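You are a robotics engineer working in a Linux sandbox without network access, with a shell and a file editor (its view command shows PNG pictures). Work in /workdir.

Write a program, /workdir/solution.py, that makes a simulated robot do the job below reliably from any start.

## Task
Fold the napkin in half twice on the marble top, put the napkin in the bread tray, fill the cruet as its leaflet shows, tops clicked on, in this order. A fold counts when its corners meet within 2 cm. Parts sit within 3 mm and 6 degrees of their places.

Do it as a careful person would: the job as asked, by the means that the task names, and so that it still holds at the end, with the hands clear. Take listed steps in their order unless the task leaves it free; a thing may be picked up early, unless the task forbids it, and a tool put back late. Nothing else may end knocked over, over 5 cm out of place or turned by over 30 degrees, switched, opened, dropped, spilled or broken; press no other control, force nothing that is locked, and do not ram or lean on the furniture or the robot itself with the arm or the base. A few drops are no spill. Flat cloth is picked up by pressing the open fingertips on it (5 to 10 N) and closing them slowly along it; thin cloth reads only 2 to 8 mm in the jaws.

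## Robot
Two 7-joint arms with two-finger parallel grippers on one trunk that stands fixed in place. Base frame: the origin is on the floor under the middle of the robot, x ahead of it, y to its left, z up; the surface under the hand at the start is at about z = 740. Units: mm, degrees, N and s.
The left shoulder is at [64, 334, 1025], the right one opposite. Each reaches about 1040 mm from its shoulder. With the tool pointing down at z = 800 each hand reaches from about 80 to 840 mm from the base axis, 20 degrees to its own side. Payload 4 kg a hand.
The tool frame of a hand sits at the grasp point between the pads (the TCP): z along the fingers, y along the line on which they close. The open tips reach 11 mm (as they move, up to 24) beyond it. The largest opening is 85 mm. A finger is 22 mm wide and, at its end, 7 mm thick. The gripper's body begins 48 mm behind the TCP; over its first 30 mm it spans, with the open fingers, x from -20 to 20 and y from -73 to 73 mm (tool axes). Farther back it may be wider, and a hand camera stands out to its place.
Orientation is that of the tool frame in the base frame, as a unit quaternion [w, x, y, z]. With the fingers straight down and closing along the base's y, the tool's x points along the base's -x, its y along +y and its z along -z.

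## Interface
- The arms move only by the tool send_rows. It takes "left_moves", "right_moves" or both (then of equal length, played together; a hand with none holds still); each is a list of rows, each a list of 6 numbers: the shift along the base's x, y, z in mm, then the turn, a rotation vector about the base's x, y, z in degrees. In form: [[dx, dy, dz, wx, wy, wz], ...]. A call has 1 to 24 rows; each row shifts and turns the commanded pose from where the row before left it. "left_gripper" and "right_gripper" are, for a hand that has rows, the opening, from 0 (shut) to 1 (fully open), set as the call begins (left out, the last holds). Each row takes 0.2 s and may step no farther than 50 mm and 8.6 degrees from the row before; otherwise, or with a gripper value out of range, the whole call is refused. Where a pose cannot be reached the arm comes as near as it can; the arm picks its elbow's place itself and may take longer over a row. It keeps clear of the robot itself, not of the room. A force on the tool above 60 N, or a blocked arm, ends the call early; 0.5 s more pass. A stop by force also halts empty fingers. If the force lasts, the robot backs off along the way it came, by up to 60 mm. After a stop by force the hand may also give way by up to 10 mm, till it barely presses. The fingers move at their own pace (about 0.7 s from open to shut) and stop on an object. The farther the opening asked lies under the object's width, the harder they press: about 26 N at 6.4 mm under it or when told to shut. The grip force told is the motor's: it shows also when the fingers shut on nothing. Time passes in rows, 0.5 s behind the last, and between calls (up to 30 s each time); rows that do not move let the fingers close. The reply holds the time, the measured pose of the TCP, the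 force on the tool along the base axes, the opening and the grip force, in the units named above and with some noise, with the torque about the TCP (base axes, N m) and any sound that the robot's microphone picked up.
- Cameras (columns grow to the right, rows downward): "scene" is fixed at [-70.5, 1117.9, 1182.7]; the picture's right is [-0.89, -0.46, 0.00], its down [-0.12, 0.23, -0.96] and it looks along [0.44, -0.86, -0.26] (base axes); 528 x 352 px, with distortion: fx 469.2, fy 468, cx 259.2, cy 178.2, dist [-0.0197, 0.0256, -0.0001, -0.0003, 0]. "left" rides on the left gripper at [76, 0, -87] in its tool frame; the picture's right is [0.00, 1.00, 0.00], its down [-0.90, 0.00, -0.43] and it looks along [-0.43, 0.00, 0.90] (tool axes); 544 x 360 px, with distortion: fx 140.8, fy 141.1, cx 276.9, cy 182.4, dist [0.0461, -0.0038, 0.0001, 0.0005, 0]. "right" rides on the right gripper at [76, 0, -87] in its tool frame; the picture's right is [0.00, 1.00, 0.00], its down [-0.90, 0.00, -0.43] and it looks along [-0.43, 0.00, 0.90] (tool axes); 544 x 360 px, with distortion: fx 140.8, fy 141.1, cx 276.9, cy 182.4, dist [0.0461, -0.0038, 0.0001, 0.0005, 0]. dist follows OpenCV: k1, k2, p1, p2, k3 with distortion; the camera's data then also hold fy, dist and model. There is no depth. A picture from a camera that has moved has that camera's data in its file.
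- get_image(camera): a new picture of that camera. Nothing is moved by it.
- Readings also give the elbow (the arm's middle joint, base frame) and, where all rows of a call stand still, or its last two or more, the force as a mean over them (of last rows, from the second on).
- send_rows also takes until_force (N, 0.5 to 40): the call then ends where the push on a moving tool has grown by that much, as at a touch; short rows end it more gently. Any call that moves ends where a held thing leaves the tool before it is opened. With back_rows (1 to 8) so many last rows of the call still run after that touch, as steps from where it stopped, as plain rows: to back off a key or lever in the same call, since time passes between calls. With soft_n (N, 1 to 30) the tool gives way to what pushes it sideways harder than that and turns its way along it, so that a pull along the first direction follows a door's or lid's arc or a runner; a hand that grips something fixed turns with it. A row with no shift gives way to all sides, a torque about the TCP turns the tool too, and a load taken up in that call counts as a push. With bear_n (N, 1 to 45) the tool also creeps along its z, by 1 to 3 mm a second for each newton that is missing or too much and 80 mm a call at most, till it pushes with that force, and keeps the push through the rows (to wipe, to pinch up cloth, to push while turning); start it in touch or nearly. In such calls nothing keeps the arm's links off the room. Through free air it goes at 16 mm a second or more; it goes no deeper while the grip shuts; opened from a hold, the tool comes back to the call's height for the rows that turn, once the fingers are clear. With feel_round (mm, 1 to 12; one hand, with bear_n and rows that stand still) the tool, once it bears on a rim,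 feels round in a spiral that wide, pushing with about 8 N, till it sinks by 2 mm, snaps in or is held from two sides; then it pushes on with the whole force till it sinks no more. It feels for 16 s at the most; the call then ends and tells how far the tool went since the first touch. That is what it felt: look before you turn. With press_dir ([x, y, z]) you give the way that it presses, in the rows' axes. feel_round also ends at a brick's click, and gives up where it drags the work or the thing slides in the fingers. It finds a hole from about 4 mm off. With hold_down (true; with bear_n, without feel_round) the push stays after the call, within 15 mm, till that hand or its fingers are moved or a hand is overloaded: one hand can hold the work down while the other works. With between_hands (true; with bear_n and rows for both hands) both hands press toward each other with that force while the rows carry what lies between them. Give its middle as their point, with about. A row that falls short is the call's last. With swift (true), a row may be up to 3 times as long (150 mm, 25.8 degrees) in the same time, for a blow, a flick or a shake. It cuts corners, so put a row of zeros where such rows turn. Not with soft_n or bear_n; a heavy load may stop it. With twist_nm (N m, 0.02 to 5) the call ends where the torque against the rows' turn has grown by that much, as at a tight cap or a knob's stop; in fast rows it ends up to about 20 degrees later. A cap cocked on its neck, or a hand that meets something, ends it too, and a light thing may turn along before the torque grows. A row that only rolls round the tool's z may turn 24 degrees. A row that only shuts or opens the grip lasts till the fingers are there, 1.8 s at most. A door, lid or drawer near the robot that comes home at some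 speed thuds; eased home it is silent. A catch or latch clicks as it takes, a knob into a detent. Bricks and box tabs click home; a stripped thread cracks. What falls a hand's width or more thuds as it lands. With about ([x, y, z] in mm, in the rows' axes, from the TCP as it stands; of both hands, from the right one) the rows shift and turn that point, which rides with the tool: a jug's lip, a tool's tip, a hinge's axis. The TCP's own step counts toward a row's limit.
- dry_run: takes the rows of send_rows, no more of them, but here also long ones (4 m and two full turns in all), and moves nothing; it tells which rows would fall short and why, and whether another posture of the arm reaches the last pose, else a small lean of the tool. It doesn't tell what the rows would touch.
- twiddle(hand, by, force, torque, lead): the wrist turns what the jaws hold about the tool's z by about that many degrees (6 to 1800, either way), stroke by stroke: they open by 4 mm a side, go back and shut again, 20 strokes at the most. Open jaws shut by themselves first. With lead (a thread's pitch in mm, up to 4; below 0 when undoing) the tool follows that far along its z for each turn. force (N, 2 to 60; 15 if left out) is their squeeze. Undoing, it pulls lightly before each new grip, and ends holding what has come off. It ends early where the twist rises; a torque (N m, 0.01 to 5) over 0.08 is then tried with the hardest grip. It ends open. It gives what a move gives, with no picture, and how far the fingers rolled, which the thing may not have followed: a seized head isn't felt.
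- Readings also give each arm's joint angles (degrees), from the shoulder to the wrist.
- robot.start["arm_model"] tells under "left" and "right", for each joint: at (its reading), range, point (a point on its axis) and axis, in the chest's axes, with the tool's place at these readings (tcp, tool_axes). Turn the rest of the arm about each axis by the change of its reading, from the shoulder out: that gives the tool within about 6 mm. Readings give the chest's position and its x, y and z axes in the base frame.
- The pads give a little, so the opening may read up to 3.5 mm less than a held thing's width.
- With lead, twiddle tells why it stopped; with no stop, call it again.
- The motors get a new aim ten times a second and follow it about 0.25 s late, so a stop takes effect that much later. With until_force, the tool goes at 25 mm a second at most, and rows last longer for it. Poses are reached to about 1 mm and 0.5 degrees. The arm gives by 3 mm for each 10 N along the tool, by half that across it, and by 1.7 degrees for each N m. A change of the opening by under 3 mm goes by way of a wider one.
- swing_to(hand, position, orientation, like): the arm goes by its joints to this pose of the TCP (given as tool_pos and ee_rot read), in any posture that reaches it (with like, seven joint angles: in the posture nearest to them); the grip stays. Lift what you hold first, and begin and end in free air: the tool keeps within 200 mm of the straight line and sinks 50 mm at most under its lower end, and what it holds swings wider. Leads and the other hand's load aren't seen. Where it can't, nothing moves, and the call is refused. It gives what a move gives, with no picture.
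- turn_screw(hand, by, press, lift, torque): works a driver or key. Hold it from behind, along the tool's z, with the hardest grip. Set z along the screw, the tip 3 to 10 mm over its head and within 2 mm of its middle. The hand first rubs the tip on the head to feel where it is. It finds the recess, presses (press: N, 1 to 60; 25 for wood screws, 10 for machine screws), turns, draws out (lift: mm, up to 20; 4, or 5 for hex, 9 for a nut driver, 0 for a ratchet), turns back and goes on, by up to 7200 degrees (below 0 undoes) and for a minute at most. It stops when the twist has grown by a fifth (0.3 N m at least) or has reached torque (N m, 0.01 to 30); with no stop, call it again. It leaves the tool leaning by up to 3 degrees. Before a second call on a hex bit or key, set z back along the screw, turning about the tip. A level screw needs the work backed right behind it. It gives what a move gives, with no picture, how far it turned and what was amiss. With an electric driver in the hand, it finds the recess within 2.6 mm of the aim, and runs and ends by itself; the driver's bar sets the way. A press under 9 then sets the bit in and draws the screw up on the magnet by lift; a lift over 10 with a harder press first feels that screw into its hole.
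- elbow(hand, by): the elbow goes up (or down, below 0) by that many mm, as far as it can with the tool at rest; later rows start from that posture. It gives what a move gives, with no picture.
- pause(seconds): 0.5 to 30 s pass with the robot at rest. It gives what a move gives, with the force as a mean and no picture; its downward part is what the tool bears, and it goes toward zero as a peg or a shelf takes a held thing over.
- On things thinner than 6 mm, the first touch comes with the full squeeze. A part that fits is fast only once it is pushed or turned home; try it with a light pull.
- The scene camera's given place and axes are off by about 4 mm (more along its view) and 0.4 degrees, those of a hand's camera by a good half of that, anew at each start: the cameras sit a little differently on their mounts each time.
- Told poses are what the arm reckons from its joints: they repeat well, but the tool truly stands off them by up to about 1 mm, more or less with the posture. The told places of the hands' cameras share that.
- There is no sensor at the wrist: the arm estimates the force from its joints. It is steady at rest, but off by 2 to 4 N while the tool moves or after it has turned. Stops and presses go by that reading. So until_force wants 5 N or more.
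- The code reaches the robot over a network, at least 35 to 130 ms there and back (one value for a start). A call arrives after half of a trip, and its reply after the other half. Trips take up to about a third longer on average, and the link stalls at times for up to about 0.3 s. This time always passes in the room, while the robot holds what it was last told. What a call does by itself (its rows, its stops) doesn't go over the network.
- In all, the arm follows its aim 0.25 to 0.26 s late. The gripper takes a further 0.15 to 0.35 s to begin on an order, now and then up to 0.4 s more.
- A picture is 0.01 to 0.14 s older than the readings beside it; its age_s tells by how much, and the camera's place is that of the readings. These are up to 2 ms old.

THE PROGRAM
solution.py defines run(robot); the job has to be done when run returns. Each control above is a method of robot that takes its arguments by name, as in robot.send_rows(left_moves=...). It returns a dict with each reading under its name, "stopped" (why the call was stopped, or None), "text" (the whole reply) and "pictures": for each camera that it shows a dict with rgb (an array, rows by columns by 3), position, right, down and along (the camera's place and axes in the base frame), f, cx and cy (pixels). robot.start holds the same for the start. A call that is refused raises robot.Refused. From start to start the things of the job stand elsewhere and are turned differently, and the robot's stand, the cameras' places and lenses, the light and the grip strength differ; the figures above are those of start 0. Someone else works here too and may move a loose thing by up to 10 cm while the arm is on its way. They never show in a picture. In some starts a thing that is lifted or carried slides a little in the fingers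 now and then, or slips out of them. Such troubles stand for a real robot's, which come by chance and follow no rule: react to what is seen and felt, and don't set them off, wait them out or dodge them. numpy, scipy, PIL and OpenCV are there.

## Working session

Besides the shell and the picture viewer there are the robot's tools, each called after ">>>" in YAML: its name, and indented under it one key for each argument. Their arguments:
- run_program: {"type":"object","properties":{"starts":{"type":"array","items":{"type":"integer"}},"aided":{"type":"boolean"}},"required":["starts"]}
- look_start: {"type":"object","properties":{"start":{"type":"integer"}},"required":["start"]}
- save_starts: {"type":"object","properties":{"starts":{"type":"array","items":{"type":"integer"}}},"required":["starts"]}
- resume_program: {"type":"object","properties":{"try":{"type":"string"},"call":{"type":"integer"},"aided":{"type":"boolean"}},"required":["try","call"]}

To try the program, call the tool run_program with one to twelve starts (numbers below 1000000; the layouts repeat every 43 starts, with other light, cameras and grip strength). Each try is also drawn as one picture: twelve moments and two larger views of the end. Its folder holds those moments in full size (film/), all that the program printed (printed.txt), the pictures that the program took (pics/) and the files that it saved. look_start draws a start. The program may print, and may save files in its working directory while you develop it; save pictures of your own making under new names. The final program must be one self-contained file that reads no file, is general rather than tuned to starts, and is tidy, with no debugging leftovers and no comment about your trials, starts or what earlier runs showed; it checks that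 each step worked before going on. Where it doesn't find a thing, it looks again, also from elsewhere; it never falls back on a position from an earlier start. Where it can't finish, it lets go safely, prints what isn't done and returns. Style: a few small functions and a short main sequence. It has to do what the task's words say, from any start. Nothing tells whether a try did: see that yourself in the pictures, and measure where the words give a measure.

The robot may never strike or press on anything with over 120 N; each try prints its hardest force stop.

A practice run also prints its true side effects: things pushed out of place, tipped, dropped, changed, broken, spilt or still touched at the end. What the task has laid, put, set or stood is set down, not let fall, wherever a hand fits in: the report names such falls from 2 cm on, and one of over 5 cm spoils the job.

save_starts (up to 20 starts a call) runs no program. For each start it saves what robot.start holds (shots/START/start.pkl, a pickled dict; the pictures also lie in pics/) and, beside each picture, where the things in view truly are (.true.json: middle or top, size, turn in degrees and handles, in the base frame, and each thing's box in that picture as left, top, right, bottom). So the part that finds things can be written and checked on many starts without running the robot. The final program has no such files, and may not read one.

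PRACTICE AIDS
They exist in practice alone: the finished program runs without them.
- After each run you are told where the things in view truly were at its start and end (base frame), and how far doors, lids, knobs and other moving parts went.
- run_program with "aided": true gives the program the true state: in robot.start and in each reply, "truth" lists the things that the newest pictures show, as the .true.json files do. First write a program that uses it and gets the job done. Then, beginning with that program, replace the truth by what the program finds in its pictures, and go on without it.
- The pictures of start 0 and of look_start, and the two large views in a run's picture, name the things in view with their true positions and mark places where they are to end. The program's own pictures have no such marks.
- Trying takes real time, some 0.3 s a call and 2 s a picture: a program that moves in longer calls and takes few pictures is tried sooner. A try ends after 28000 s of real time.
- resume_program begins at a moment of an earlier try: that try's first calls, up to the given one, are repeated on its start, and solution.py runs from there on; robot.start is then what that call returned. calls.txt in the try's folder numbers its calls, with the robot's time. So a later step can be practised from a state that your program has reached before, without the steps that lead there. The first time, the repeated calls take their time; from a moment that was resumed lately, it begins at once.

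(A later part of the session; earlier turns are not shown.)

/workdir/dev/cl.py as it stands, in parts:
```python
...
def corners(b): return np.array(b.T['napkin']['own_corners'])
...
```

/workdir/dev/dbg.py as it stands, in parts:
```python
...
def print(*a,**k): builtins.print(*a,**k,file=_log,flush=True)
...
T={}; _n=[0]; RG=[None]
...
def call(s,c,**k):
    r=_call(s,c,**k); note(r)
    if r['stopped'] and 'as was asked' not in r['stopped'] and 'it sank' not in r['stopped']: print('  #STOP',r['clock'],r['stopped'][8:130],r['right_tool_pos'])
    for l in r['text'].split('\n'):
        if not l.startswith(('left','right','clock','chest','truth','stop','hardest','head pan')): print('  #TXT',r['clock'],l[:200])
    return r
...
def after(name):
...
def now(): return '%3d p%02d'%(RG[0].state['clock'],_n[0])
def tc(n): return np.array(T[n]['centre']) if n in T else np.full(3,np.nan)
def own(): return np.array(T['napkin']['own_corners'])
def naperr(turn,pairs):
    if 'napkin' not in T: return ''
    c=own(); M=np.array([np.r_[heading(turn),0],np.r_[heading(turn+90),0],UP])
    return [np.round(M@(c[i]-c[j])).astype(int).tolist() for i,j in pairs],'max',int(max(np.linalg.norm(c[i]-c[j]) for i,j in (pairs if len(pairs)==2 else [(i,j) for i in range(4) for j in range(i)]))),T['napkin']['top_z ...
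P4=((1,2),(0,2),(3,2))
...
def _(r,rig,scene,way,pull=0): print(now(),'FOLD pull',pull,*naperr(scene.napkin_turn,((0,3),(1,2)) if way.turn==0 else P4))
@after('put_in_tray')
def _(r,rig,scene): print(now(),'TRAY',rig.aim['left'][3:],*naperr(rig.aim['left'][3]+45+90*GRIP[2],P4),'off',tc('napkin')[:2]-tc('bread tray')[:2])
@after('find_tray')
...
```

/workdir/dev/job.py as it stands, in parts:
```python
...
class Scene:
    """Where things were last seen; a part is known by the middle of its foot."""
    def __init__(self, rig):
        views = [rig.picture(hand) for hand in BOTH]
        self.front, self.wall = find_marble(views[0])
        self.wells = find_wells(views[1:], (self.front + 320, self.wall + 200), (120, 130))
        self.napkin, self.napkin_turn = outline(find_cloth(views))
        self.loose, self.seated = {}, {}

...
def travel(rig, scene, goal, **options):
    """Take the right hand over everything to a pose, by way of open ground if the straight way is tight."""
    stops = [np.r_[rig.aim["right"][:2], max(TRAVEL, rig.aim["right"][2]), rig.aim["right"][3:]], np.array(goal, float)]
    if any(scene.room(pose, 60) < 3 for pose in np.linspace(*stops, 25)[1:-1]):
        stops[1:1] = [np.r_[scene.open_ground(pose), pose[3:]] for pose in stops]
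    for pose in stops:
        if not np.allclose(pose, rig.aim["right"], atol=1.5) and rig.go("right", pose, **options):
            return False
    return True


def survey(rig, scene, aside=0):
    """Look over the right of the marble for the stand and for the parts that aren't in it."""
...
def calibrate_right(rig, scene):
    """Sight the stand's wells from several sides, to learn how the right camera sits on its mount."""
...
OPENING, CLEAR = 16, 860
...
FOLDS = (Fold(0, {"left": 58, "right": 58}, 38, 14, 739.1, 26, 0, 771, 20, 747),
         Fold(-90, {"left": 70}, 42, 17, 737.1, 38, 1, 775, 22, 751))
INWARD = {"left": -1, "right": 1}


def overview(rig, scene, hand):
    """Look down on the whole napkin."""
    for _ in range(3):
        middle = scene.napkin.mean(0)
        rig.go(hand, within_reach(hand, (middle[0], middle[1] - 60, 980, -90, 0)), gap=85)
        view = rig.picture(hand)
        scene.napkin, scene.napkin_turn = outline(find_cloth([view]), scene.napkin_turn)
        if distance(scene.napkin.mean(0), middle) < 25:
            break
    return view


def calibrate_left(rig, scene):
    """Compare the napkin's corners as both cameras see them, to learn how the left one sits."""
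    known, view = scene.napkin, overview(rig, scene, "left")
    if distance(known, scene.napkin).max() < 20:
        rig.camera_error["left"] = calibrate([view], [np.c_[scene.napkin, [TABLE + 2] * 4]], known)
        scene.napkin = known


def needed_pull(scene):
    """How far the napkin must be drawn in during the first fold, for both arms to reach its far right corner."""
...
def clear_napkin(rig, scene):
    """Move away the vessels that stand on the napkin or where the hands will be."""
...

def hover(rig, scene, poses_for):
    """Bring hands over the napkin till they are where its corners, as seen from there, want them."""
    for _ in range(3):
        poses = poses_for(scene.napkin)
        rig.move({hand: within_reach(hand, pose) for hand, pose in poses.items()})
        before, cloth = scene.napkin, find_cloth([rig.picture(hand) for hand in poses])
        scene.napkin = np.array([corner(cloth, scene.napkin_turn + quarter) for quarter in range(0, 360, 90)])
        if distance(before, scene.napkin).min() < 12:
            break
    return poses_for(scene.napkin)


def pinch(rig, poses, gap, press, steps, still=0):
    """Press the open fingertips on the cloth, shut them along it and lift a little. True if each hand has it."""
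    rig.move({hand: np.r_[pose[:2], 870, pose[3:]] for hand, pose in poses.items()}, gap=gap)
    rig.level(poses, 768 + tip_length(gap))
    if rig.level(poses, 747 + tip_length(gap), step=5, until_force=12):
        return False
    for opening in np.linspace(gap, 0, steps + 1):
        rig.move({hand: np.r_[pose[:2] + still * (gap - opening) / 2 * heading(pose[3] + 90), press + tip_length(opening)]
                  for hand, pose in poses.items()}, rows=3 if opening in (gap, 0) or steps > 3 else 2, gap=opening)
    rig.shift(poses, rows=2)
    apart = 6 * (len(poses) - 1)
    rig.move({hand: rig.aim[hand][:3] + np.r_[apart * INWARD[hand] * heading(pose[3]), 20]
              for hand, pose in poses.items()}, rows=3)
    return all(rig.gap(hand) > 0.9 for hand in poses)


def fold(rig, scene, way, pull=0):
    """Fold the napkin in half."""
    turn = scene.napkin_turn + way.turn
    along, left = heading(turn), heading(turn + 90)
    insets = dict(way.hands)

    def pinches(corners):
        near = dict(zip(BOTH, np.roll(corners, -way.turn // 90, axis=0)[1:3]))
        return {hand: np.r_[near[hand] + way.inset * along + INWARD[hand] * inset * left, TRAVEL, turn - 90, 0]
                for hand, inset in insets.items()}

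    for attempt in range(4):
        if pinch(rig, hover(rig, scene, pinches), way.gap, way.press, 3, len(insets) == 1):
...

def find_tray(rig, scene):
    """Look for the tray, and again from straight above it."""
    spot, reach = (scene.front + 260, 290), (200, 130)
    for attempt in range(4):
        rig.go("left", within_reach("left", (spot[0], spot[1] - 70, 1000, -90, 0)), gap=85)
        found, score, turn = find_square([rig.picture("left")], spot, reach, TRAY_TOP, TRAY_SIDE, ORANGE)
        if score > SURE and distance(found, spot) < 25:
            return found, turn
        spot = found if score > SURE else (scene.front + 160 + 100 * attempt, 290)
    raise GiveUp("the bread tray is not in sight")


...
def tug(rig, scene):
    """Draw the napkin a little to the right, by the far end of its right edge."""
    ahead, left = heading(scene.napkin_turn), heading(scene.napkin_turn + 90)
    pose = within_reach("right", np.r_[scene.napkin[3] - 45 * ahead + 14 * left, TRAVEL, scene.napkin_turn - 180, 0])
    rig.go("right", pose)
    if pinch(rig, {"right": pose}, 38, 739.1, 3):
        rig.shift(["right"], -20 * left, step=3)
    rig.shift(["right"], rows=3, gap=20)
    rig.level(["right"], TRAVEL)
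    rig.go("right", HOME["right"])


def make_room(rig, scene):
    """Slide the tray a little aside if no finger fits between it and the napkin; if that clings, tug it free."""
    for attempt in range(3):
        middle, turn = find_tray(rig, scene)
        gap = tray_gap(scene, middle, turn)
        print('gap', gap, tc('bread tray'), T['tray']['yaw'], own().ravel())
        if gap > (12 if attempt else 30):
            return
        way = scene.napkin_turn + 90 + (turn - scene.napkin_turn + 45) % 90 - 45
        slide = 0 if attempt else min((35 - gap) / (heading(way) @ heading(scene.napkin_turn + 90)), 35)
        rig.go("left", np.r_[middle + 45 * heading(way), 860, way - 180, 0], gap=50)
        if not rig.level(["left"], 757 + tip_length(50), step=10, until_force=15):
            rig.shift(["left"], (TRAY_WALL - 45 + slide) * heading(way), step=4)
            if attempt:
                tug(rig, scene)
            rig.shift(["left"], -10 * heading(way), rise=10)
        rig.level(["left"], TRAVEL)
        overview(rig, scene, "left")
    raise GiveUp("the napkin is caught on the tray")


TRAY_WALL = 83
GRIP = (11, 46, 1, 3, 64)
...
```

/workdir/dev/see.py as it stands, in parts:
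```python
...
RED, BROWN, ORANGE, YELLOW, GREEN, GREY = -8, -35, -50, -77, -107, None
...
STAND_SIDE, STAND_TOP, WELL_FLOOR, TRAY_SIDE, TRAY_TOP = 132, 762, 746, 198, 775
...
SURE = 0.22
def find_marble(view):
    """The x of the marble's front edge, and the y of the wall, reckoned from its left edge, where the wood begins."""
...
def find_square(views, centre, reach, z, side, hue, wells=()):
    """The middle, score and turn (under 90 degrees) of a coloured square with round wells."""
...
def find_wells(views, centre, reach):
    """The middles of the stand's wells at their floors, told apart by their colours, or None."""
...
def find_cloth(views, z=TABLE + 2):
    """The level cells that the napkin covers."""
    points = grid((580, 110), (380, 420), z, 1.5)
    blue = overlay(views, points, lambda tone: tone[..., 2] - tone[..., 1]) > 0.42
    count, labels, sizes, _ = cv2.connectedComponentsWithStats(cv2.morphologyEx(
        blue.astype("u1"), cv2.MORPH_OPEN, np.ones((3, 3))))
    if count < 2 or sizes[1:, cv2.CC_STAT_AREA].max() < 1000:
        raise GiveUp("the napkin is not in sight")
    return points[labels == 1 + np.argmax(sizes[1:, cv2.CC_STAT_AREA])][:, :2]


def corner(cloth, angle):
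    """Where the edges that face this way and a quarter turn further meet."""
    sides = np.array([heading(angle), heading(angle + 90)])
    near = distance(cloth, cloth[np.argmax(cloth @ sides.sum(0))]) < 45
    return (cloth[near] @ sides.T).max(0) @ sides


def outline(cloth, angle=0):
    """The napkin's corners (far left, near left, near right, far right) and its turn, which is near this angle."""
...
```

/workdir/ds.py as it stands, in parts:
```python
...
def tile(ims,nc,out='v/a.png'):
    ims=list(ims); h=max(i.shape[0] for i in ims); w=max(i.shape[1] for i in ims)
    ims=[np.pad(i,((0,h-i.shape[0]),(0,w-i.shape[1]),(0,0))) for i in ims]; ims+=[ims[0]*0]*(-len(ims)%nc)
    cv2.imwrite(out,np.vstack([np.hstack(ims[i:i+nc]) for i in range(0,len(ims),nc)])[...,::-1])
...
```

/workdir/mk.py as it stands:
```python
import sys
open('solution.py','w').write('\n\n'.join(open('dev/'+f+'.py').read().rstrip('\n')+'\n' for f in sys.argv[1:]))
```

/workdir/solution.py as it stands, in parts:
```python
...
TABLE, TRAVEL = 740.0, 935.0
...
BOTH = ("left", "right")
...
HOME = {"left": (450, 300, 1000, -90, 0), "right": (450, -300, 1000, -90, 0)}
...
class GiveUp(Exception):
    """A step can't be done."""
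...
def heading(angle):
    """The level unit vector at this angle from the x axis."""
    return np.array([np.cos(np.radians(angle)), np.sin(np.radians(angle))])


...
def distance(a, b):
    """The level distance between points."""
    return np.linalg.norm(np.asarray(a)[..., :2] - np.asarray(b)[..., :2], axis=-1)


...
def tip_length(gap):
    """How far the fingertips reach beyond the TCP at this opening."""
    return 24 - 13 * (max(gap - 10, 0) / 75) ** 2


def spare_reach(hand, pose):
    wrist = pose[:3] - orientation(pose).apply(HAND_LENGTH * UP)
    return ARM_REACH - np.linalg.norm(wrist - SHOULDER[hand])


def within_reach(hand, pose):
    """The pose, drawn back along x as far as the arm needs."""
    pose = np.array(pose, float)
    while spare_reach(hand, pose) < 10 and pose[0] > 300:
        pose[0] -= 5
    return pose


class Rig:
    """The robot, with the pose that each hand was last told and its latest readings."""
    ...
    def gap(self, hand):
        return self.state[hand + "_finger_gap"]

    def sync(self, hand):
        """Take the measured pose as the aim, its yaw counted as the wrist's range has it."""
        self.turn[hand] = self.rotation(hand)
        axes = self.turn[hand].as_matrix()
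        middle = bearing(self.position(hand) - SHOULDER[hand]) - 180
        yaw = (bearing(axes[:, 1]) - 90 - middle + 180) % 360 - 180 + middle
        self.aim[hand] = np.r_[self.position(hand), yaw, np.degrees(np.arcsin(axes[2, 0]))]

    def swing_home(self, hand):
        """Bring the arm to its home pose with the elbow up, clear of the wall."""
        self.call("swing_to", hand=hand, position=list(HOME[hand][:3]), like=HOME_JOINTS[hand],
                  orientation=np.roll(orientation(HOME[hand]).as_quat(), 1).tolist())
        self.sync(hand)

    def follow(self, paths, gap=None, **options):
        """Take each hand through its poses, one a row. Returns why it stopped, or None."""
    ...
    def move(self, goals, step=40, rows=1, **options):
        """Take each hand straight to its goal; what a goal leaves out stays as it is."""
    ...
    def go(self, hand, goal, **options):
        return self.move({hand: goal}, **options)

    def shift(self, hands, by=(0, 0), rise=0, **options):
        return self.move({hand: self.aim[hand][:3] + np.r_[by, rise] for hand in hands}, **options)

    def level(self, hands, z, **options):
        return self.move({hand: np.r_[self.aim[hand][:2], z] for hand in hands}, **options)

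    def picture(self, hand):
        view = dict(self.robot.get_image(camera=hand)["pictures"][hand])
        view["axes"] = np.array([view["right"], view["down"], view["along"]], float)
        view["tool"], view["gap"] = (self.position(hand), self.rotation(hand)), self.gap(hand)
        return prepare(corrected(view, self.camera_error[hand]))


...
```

```bash
cd /workdir && ls runs/02[4-7]_start7/trace.txt runs/02[5-7]*/trace.txt 2>/dev/null; grep -h -B3 -A3 "STOP" runs/025_start7/log.txt | cut -c1-200 | head -40; grep -n "wall" runs/026_start7/log.txt | head; tail -30 runs/026_start7/trace.txt 2>/dev/null | cut -c1-220
```

```text
runs/026_start10/trace.txt
runs/026_start19/trace.txt
runs/026_start7/trace.txt
runs/026_start7/trace.txt
runs/026_start8/trace.txt
runs/027_start11/trace.txt
runs/027_start16/trace.txt
runs/027_start25/trace.txt
runs/027_start7/trace.txt
runs/027_start7/trace.txt
326 p50 LEFT salt shaker [590.0, -378.0, 781.0] [746.0, 816.0] 0
326 p50 FIT salt shaker True
326 p50 plan oil bottle (0, -99, -142) room 20 13
  #STOP 329.2 in row 8 (right hand): the arm was blocked (upper arm on something outside); the commanded pose is now the measured one [519.8, -450.4, 937.0]
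  #TXT 329.2 the right upper arm leant on something, up to 28 N
     pin oil bottle 0.94 (array([0.7, 0.3]), array([1.2, 2.3]))
  #TXT 330.7 the right upper arm leant on something, up to 7 N
     pin oil bottle 0.96 (array([-0.3, -1.1]), array([0.9, 1.1]))
  #TXT 336.6 the right forearm leant on something, up to 53 N
  #STOP 338.6 in row 3 (right hand): the arm was blocked (forearm on something outside); the commanded pose is now the measured one [461.0, -520.6, 811.8]
  #TXT 338.6 the right forearm leant on something, up to 67 N
  #TXT 339.7 the right forearm leant on something, up to 18 N
341 p52 pick [ 0.3 -0.  72.4] 40.0 true [-1.4 -0.4 71.6] 1
1:front 247.5 wall -599.5
11.7 swing l 0 {} [450.4 300.1 999.7] [0. 0.] F [-2.2 -0.9 -1.6] E [ 161  326 1432] J [  5  13   1  99   0  66 -94] g 85.1 
24.3 swing r 0 {} [ 450.2 -300.3 1000.2] [0. 0.] F [ 1.8 -0.3  2.2] E [ 163 -329 1433] J [ 3 14  0 98  0 67 85] g 85.1 
26.3 send_ r 4 {} [ 556.1 -341.7  889.4] [-90.   0.] F [ 1.4 -1.7  1.7] E [ 294 -342 1374] J [-1 33  0 90  0 55 91] g 85.1 
31.7 send_ r 24 {} [ 555.2 -341.1  889.9] [-256.2    0. ] F [ 1.3 -2.2  1.7] E [ 305 -224 1350] J [ 24  38  43  90 -29  62 -49] g 85.1 
32.6 send_ r 2 {} [ 555.4 -341.3  890.1] [-270.    0.] F [1.  0.2 1.8] E [ 308 -215 1344] J [ 26  39  46  91 -31  63 -61] g 85.1 
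35.8 send_ r 13 {} [ 465.3 -341.3  889.5] [-180.    0.] F [ 2.5 -1.   2.3] E [ 235 -284 1405] J [ 16  25  24 108 -13  49  15] g 85.1 
37.0 send_ r 3 {} [ 556.  -341.7  930.2] [-180.    0.] F [ 1.3 -1.8  0.9] E [ 282 -282 1379] J [ 13  32  24  86 -13  64  13] g 85.1 
38.8 send_ r 1 {'right_gripper': 1.0} [ 555.8 -341.6  935.2] [-180.    0.] F [ 0.4 -0.8  2.3] E [ 279 -282 1381] J [ 13  31  24  86 -13  64  13] g 85.1 
41.0 send_ r 8 {'right_gripper': 1.0} [ 307.4 -478.4  899.6] [-180.    0.] F [ 1.4 -0.8  2.4] E [ 140 -342 1438] J [ -3  10  31 127  -7  43  40] g 85.1 
42.5 send_ r 4 {} [ 447.7 -478.6  898.5] [-180.    0.] F [ 1.3 -0.9  2.8] E [ 246 -337 1402] J [  0  25  28 105 -14  52  35] g 85.1 
44.1 send_ r 4 {} [ 587.8 -478.4  899.5] [-180.    0.] F [ 1.3 -2.   2.4] E [ 337 -344 1340] J [ -1  40  25  77 -17  65  29] g 85.1 
45.7 send_ r 5 {} [ 586.8 -308.8  899.7] [-180.    0.] F [ 0.8 -0.7  3. ] E [ 312 -256 1352] J [ 17  38  26  82 -17  63  11] g 85.1 
47.1 send_ r 4 {} [ 447.2 -308.9  899.7] [-180.    0.] F [ 1.4 -2.5  3.3] E [ 211 -268 1412] J [ 24  22  28 111 -13  49  11] g 85.1 
48.5 send_ r 4 {} [ 307.3 -308.9  899.5] [-180.    0.] F [ 2.1 -1.3  1.9] E [  98 -313 1443] J [ 31   5  29 133  -3  41   0] g 85.1 
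53.8 send_ r 1 {'right_gripper': 0.6588235294117647} [ 307.2 -308.8  934.5] [-180.    0.] F [ 0.8 -1.7  1.9] E [  68 -332 1446] J [ 33   0  28 129   0  50  -4] g 56.3 
55.6 send_ r 6 {'right_gripper': 0.6588235294117647} [ 420.2 -352.4  933.8] [-143.    0.] F [ 1.1 -0.1  2.4] E [ 172 -294 1429] J [ 20  15  29 112  -9  54  51] g 56.3 
56.7 send_ r 2 {} [ 419.6 -351.4  899.2] [-143.    0.] F [2.1 0.2 3.3] E [ 196 -290 1421] J [ 18  19  28 115 -11  47  53] g 56.3 
59.6 send_ r 12 {'until_force': 12} [ 419.6 -351.2  843. ] [-143.    0.] F [-1.2 -1.5  0.3] E [ 240 -286 1403] J [ 15  25  24 120 -16  37  57] g 56.3 
```

```bash
cd /workdir && for d in runs/026_start*; do echo $d; grep front $d/log.txt; wc -l $d/trace.txt; done; awk '{print}' runs/026_start7/trace.txt | sed 's/{.*}//; s/F \[[^]]*\]//' | cut -c1-130 | awk 'NR>18' | head -60; cat runs/026_start7/log.txt | cut -c1-200 | tail -30
```

```text
runs/026_start10
front 237.5 wall -599.5
35 runs/026_start10/trace.txt
runs/026_start19
front 390.0 wall -497.0
32 runs/026_start19/trace.txt
runs/026_start7
front 247.5 wall -599.5
18 runs/026_start7/trace.txt
runs/026_start8
front 392.5 wall -549.5
18 runs/026_start8/trace.txt
front 247.5 wall -599.5
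 37 p06 cal [-0.49, 3.81, 3.29, -0.15, -0.28, 0.34] nan 0
 48 p12 survey ['0.7', '0.7', '0.0', '2.1', '1.1', '2.0', '0.5', '2.1'] stand 0.7
 48 p12 plan salt shaker (0, -143, -149) room 21 26
foot [ 420. -353.  740.]
     pin salt shaker 0.29 (array([-0.4,  0.7]), array([-0.4,  0.7]))
     pin salt shaker 0.10 None
 59 p14 pick None 56.3 true [ 46.2 -50.2 102.5] 0
clock: 59.6
left_tool_pos: [450.0, 300.0, 999.9]
left_ee_rot: [0.001, 0.707, 0.707, 0.001]
left_contact_force: [-2.1, 0.5, 0.5]
left_wrist_torque: [0.2, -0.21, -0.07]
left_finger_gap: 85.1
left_grasp_force: 0.1
left_joint angles: [5.3, 13.8, 1.3, 99.4, -0.3, 66.5, -93.9]
left_elbow: [161.1, 326.0, 1432.9]
right_tool_pos: [419.6, -351.2, 843.0]
right_ee_rot: [0.003, 0.948, 0.318, -0.002]
right_contact_force: [-1.2, -1.5, 0.3]
right_wrist_torque: [0.27, -0.13, -0.04]
right_finger_gap: 56.3
right_grasp_force: 0.0
right_joint angles: [15.3, 25.7, 24.7, 120.0, -16.6, 37.6, 57.5]
right_elbow: [240.2, -286.8, 1403.1]
right joints allow a turn about the tool's z of: [290.0, -200.0]
chest position: [0.1, 0.1, 1024.7]
chest axes: [[1.0, 0.0, 0.0], [0.0, 1.0, 0.0], [0.0, 0.0, 1.0]]
```

```bash
cd /workdir && cp dev/job.py dev/job3.py && python3 - <<'EOF'
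s=open('dev/job.py').read()
def rep(a,b,n=1):
    global s
    assert s.count(a)==n,(a,s.count(a))
    s=s.replace(a,b)
rep('''        views = [rig.picture(hand) for hand in BOTH]
        self.front, self.wall = find_marble(views[0])
        self.wells = find_wells(views[1:], (self.front + 320, self.wall + 200), (120, 130))
        self.napkin, self.napkin_turn = outline(find_cloth(views))
''','''        self.front, self.wall = find_marble(rig.picture("left"))
        self.wells = find_wells([rig.picture("right")], (self.front + 320, self.wall + 200), (120, 130))
        self.napkin, self.napkin_turn = np.tile((self.front + 280, self.wall + 560), (4, 1)), 0
''')
rep('''    """Take the right hand over everything to a pose, by way of open ground if the straight way is tight."""
''','''    """Take the right hand over everything to a pose, by way of open ground if the straight way is tight."""
    if rig.state["right_elbow"][1] < scene.wall + 170:
        rig.call("elbow", hand="right", by=200)
''')
i=s.index('def overview('); j=s.index('def calibrate_left')
s=s[:i]+'''def overview(rig, scene, hand):
    """Look down on the whole napkin."""
    spot, seen = scene.napkin.mean(0), None
    for attempt in range(5):
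        rig.go(hand, within_reach(hand, (spot[0], spot[1] - 60, 980, -90, 0)), gap=85)
        view = rig.picture(hand)
        cloth = find_cloth([view])
        if not len(cloth):
            spot = (scene.front + 150 + 70 * attempt, scene.wall + 560)
            continue
        seen, (scene.napkin, scene.napkin_turn) = view, outline(cloth, scene.napkin_turn)
        if distance(scene.napkin.mean(0), spot) < 25:
            break
        spot = scene.napkin.mean(0)
    if seen is None:
        raise GiveUp("the napkin is not in sight")
    return seen


'''+s[j:]
i=s.index('def hover('); j=s.index('def find_tray')
s=s[:i]+'''def hover(rig, scene, poses_for):
    """Bring hands over the napkin till they are where its corners, as seen from there, want them."""
    for _ in range(3):
        poses = poses_for(scene.napkin)
        rig.move({hand: within_reach(hand, pose) for hand, pose in poses.items()})
        before, cloth = scene.napkin, find_cloth([rig.picture(hand) for hand in poses])
        scene.napkin = np.array([corner(cloth, scene.napkin_turn + quarter) for quarter in range(0, 360, 90)])
        if distance(before, scene.napkin).min() < 12:
            break
    return poses_for(scene.napkin)


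def have_cloth(rig, hands):
    return all(rig.gap(hand) > 0.9 for hand in hands)


def pinch(rig, poses, gap, press, still=False):
    """Press the open fingertips on the cloth, shut them along it and lift a little. True if each hand has it.

    With still, the hand moves along as it shuts, so that the finger on the cloth's side stays where it is.
    """
    rig.move({hand: np.r_[pose[:2], 870, pose[3:]] for hand, pose in poses.items()}, gap=gap)
    rig.level(poses, 768 + tip_length(gap))
    if rig.level(poses, 747 + tip_length(gap), step=5, until_force=12):
        return False
    for opening, rows in zip(np.linspace(gap, 0, 4), (3, 2, 2, 3)):
        rig.move({hand: np.r_[pose[:2] + still * (gap - opening) / 2 * heading(pose[3] + 90), press + tip_length(opening)]
                  for hand, pose in poses.items()}, rows=rows, gap=opening)
    rig.shift(poses, rows=2)
    apart = 6 * (len(poses) - 1)
    rig.move({hand: rig.aim[hand][:3] + np.r_[apart * INWARD[hand] * heading(pose[3]), 20]
              for hand, pose in poses.items()}, rows=3)
    return have_cloth(rig, poses)


def release(rig, hands, gap):
    rig.shift(hands, rows=3, gap=gap)
    rig.level(hands, TRAVEL)


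def fold(rig, scene, way, pull):
    """One try at folding the napkin in half. If a hand loses it, it is laid back."""
    turn = scene.napkin_turn + way.turn
    along, left = heading(turn), heading(turn + 90)
    insets = dict(way.hands)

    def pinches(corners):
        near = dict(zip(BOTH, np.roll(corners, -way.turn // 90, axis=0)[1:3]))
        return {hand: np.r_[near[hand] + way.inset * along + INWARD[hand] * inset * left, TRAVEL, turn - 90, 0]
                for hand, inset in insets.items()}

    for _ in range(4):
        poses = hover(rig, scene, pinches)
        if pinch(rig, poses, way.gap, way.press, len(insets) == 1):
            break
        if rig.state["stopped"] and "right" in insets:
            insets["right"] += 22
        release(rig, insets, way.gap)
    else:
        raise GiveUp("the napkin can't be pinched")
    rig.shift(insets, rise=110, step=15)
    if pull and have_cloth(rig, insets):
        rig.shift(insets, -pull * along, step=12)
    if not have_cloth(rig, insets):
        lay_down(rig, {hand: rig.aim[hand][:2] - 80 * along for hand in insets}, way.release)
        return release(rig, insets, way.gap)
    cloth = find_cloth([rig.picture(hand) for hand in insets])
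    cloth = cloth[(cloth - rig.aim["left"][:2]) @ along > 90]
    far = {"left": corner(cloth, turn), "right": corner(cloth, turn - 90)}
    goals = {hand: far[hand] + (INWARD[hand] * inset + way.aside) * left - way.short * along
             for hand, inset in insets.items()}
    if len(goals) == 2:
        spread = ((goals["left"] - goals["right"]) @ left - distance(*(rig.aim[hand] for hand in BOTH))) / 2
        goals = {hand: goal + INWARD[hand] * spread * left for hand, goal in goals.items()}
    lay_down(rig, goals, way.release)
    sweep(rig, insets, 42 * along, way.sweep_gap, way.sweep_height)
    rig.level(insets, 900)


def lay_down(rig, goals, z):
    share = np.arange(1, 17)[:, None] / 16
    forward, down = np.sin(share * np.pi / 2), (1 - np.cos(share * np.pi)) / 2
    rig.follow({hand: rig.aim[hand] + forward * np.r_[goal - rig.aim[hand][:2], 0, 0, 0]
                + down * np.r_[0, 0, z - rig.aim[hand][2], 0, 0] for hand, goal in goals.items()})


def sweep(rig, hands, way, gap, height):
    """Let go, and stroke the cloth's edge flat with the fingertips."""
    rig.shift(hands, rows=3, gap=gap)
    rig.level(hands, height + tip_length(gap), rows=2)
    rig.shift(hands, way, rows=8)
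    rig.shift(hands, rise=30, rows=3)


def sides(scene):
    """The lengths of the napkin's left, near, right and far edge."""
    return distance(scene.napkin, np.roll(scene.napkin, -1, axis=0))


def fold_napkin(rig, scene):
    for way in FOLDS:
        before = sides(scene)
        halved = before / np.roll([2, 1, 2, 1], way.turn // 90)
        for _ in range(3):
            fold(rig, scene, way, 0 if way.turn else needed_pull(scene))
            rig.go("right", HOME["right"])
            overview(rig, scene, "left")
            if abs(sides(scene) - before).max() > 35:
                break
        if abs(sides(scene) - halved).max() > 28:
            raise GiveUp("the napkin's corners don't meet")


'''+s[j:]
rep('''    if pinch(rig, {"right": pose}, 38, 739.1, 3):
        rig.shift(["right"], -20 * left, step=3)
    rig.shift(["right"], rows=3, gap=20)
    rig.level(["right"], TRAVEL)
''','''    if pinch(rig, {"right": pose}, 38, 739.1):
        rig.shift(["right"], -20 * left, step=3)
    release(rig, ["right"], 20)
''')
rep('''        print('gap', gap, tc('bread tray'), T['tray']['yaw'], own().ravel())
''','')
i=s.index('TRAY_WALL = 83')
s=s[:i]+'''def draw_into_tray(rig, scene):
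    """Draw the napkin by its closed corner over the rim, along a diagonal of the tray. Returns where the tray is."""
    middle, turn = find_tray(rig, scene)

    def pinches(corners):
        return {"left": np.r_[corners[1] - 11 * heading(scene.napkin_turn + 135), TRAVEL, scene.napkin_turn - 135, 0]}

    if not pinch(rig, hover(rig, scene, pinches), 46, 736, True):
        release(rig, ["left"], 46)
        return middle, turn
    rig.shift(["left"], rise=80, step=15)
    diagonal = (turn + 45) % 90 + 90 * (middle[0] < scene.napkin[:, 0].mean() + 30 and middle[0] < 620)
    diagonal += 90 * (diagonal < 20) - 90 * (diagonal > 165)
    lean = 0
    for along, z in INTO_TRAY:
        pose = np.r_[middle + along * heading(diagonal), z, diagonal - 270, lean]
        while spare_reach("left", pose) < 5 and pose[4] < 25:
            pose[4] = lean = lean + 2
        rig.go("left", pose, step=12)
        if (along, z) == INTO_TRAY[0]:
            found, score, _ = find_square([rig.picture("left")], middle, 110, TRAY_TOP, TRAY_SIDE, ORANGE)
            middle = found if score > SURE and distance(found, middle) > 12 else middle
    rig.shift(["left"], rows=3, gap=30)
    rig.shift(["left"], rise=60, rows=3)
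    scene.napkin = scene.napkin - scene.napkin.mean(0) + middle
    return middle, turn


def put_in_tray(rig, scene):
    for _ in range(4):
        middle, turn = draw_into_tray(rig, scene)
        overview(rig, scene, "left")
        if abs((scene.napkin - middle) @ heading(np.array([turn, turn + 90]))).max() < TRAY_SIDE / 2 + 25:
            return rig.go("left", HOME["left"])
        if distance(scene.napkin.mean(0), middle) < TRAY_SIDE / 2:
            break
    raise GiveUp("the napkin is not in the tray")


# ---------------------------------------------------------------- the job

def get_ready(rig):
    """Find everything, learn how the cameras sit and make room round the napkin."""
    for hand in BOTH:
        rig.swing_home(hand)
    scene = Scene(rig)
    calibrate_right(rig, scene)
    survey(rig, scene)
    travel(rig, scene, HOME["right"])
    overview(rig, scene, "right")
    clear_napkin(rig, scene)
    rig.go("right", HOME["right"])
    calibrate_left(rig, scene)
    make_room(rig, scene)
    clear_napkin(rig, scene)
    rig.go("left", (rig.aim["left"][0], scene.napkin[1, 1]))
    return scene


def let_all_go(rig):
    """Set down what the hands hold, and lift them clear."""
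    for hand in BOTH:
        rig.sync(hand)
        if rig.state[hand + "_grasp_force"] > 5:
            rig.level([hand], TABLE + tip_length(0) + 5, step=5, until_force=8)
            rig.shift([hand], rows=3, gap=rig.gap(hand) + OPENING)
        rig.level([hand], max(TRAVEL, rig.aim[hand][2]))


def run(robot):
    rig = Rig(robot)
    steps = {fold_napkin: "folding the napkin", put_in_tray: "putting it in the tray", fill_cruet: "filling the cruet"}
    try:
        scene = get_ready(rig)
        for step in list(steps):
            step(rig, scene)
            del steps[step]
    except (GiveUp, robot.Refused) as reason:
        print(f"Not done: {', '.join(steps.values())} ({reason})")
        let_all_go(rig)
'''
rep('''INWARD = {"left": -1, "right": 1}
''','''INWARD = {"left": -1, "right": 1}
TRAY_WALL = 83  # from the tray's middle to the TCP, with a finger against the inside of its wall
INTO_TRAY = ((-150, 860), (-100, 830), (56, 800), (76, 773))  # along its diagonal, and height
''')
open('dev/job.py','w').write(s)

s=open('dev/see.py').read()
rep('''    if count < 2 or sizes[1:, cv2.CC_STAT_AREA].max() < 1000:
        raise GiveUp("the napkin is not in sight")
    return points[labels == 1 + np.argmax(sizes[1:, cv2.CC_STAT_AREA])][:, :2]
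''','''    areas = np.r_[1000, sizes[1:, cv2.CC_STAT_AREA]]
    return points[(labels == np.argmax(areas)) & (labels > 0)][:, :2]
''')
rep("count, labels, sizes, _ = cv2","_, labels, sizes, _ = cv2")
rep('''    sides = np.array([heading(angle), heading(angle + 90)])
    near =''','''    if not len(cloth):
        raise GiveUp("the napkin is not in sight")
    sides = np.array([heading(angle), heading(angle + 90)])
    near =''')
open('dev/see.py','w').write(s)

s=open('dev/dbg.py').read()
rep("""@after('put_in_tray')
def _(r,rig,scene): print(now(),'TRAY',rig.aim['left'][3:],*naperr(rig.aim['left'][3]+45+90*GRIP[2],P4),""","""@after('draw_into_tray')
def _(r,rig,scene): print(now(),'TRAY',rig.aim['left'][3:],*naperr(rig.aim['left'][3]+135,P4),""")
s+='''
@after('find_square')
def _(r,views,centre,reach,z,*a):
    if z==TRAY_TOP and np.all(np.array(reach)==110): print(now(),'RELOOK %.2f'%r[1],r[0]-tc('bread tray')[:2])
@after('tray_gap')
def _(r,*a): print(now(),'gap %.0f'%r)
'''
open('dev/dbg.py','w').write(s)
EOF
grep -n "sides" dev/job.py | head -20; python3 mk.py core see job dbg && python3 -m pyflakes solution.py | head
```

```text
23:        sides = (self.wells[[2, 1], :2] - self.wells[0, :2]) / 66
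24:        return abs((points[..., :2] - self.wells[:, :2].mean(0)) @ sides.T).max(-1) - STAND_SIDE / 2
79:    """Sight the stand's wells from several sides, to learn how the right camera sits on its mount."""
441:def sides(scene):
448:        before = sides(scene)
454:            if abs(sides(scene) - before).max() > 35:
456:        if abs(sides(scene) - halved).max() > 28:
python3.13: No module named pyflakes
```

```bash
cd /workdir && sed -i 's/def sides(scene)/def edge_lengths(scene)/; s/sides(scene)/edge_lengths(scene)/g' dev/job.py && python3 mk.py core see job dbg && python3 -m py_compile solution.py
```

```text
(no output)
```

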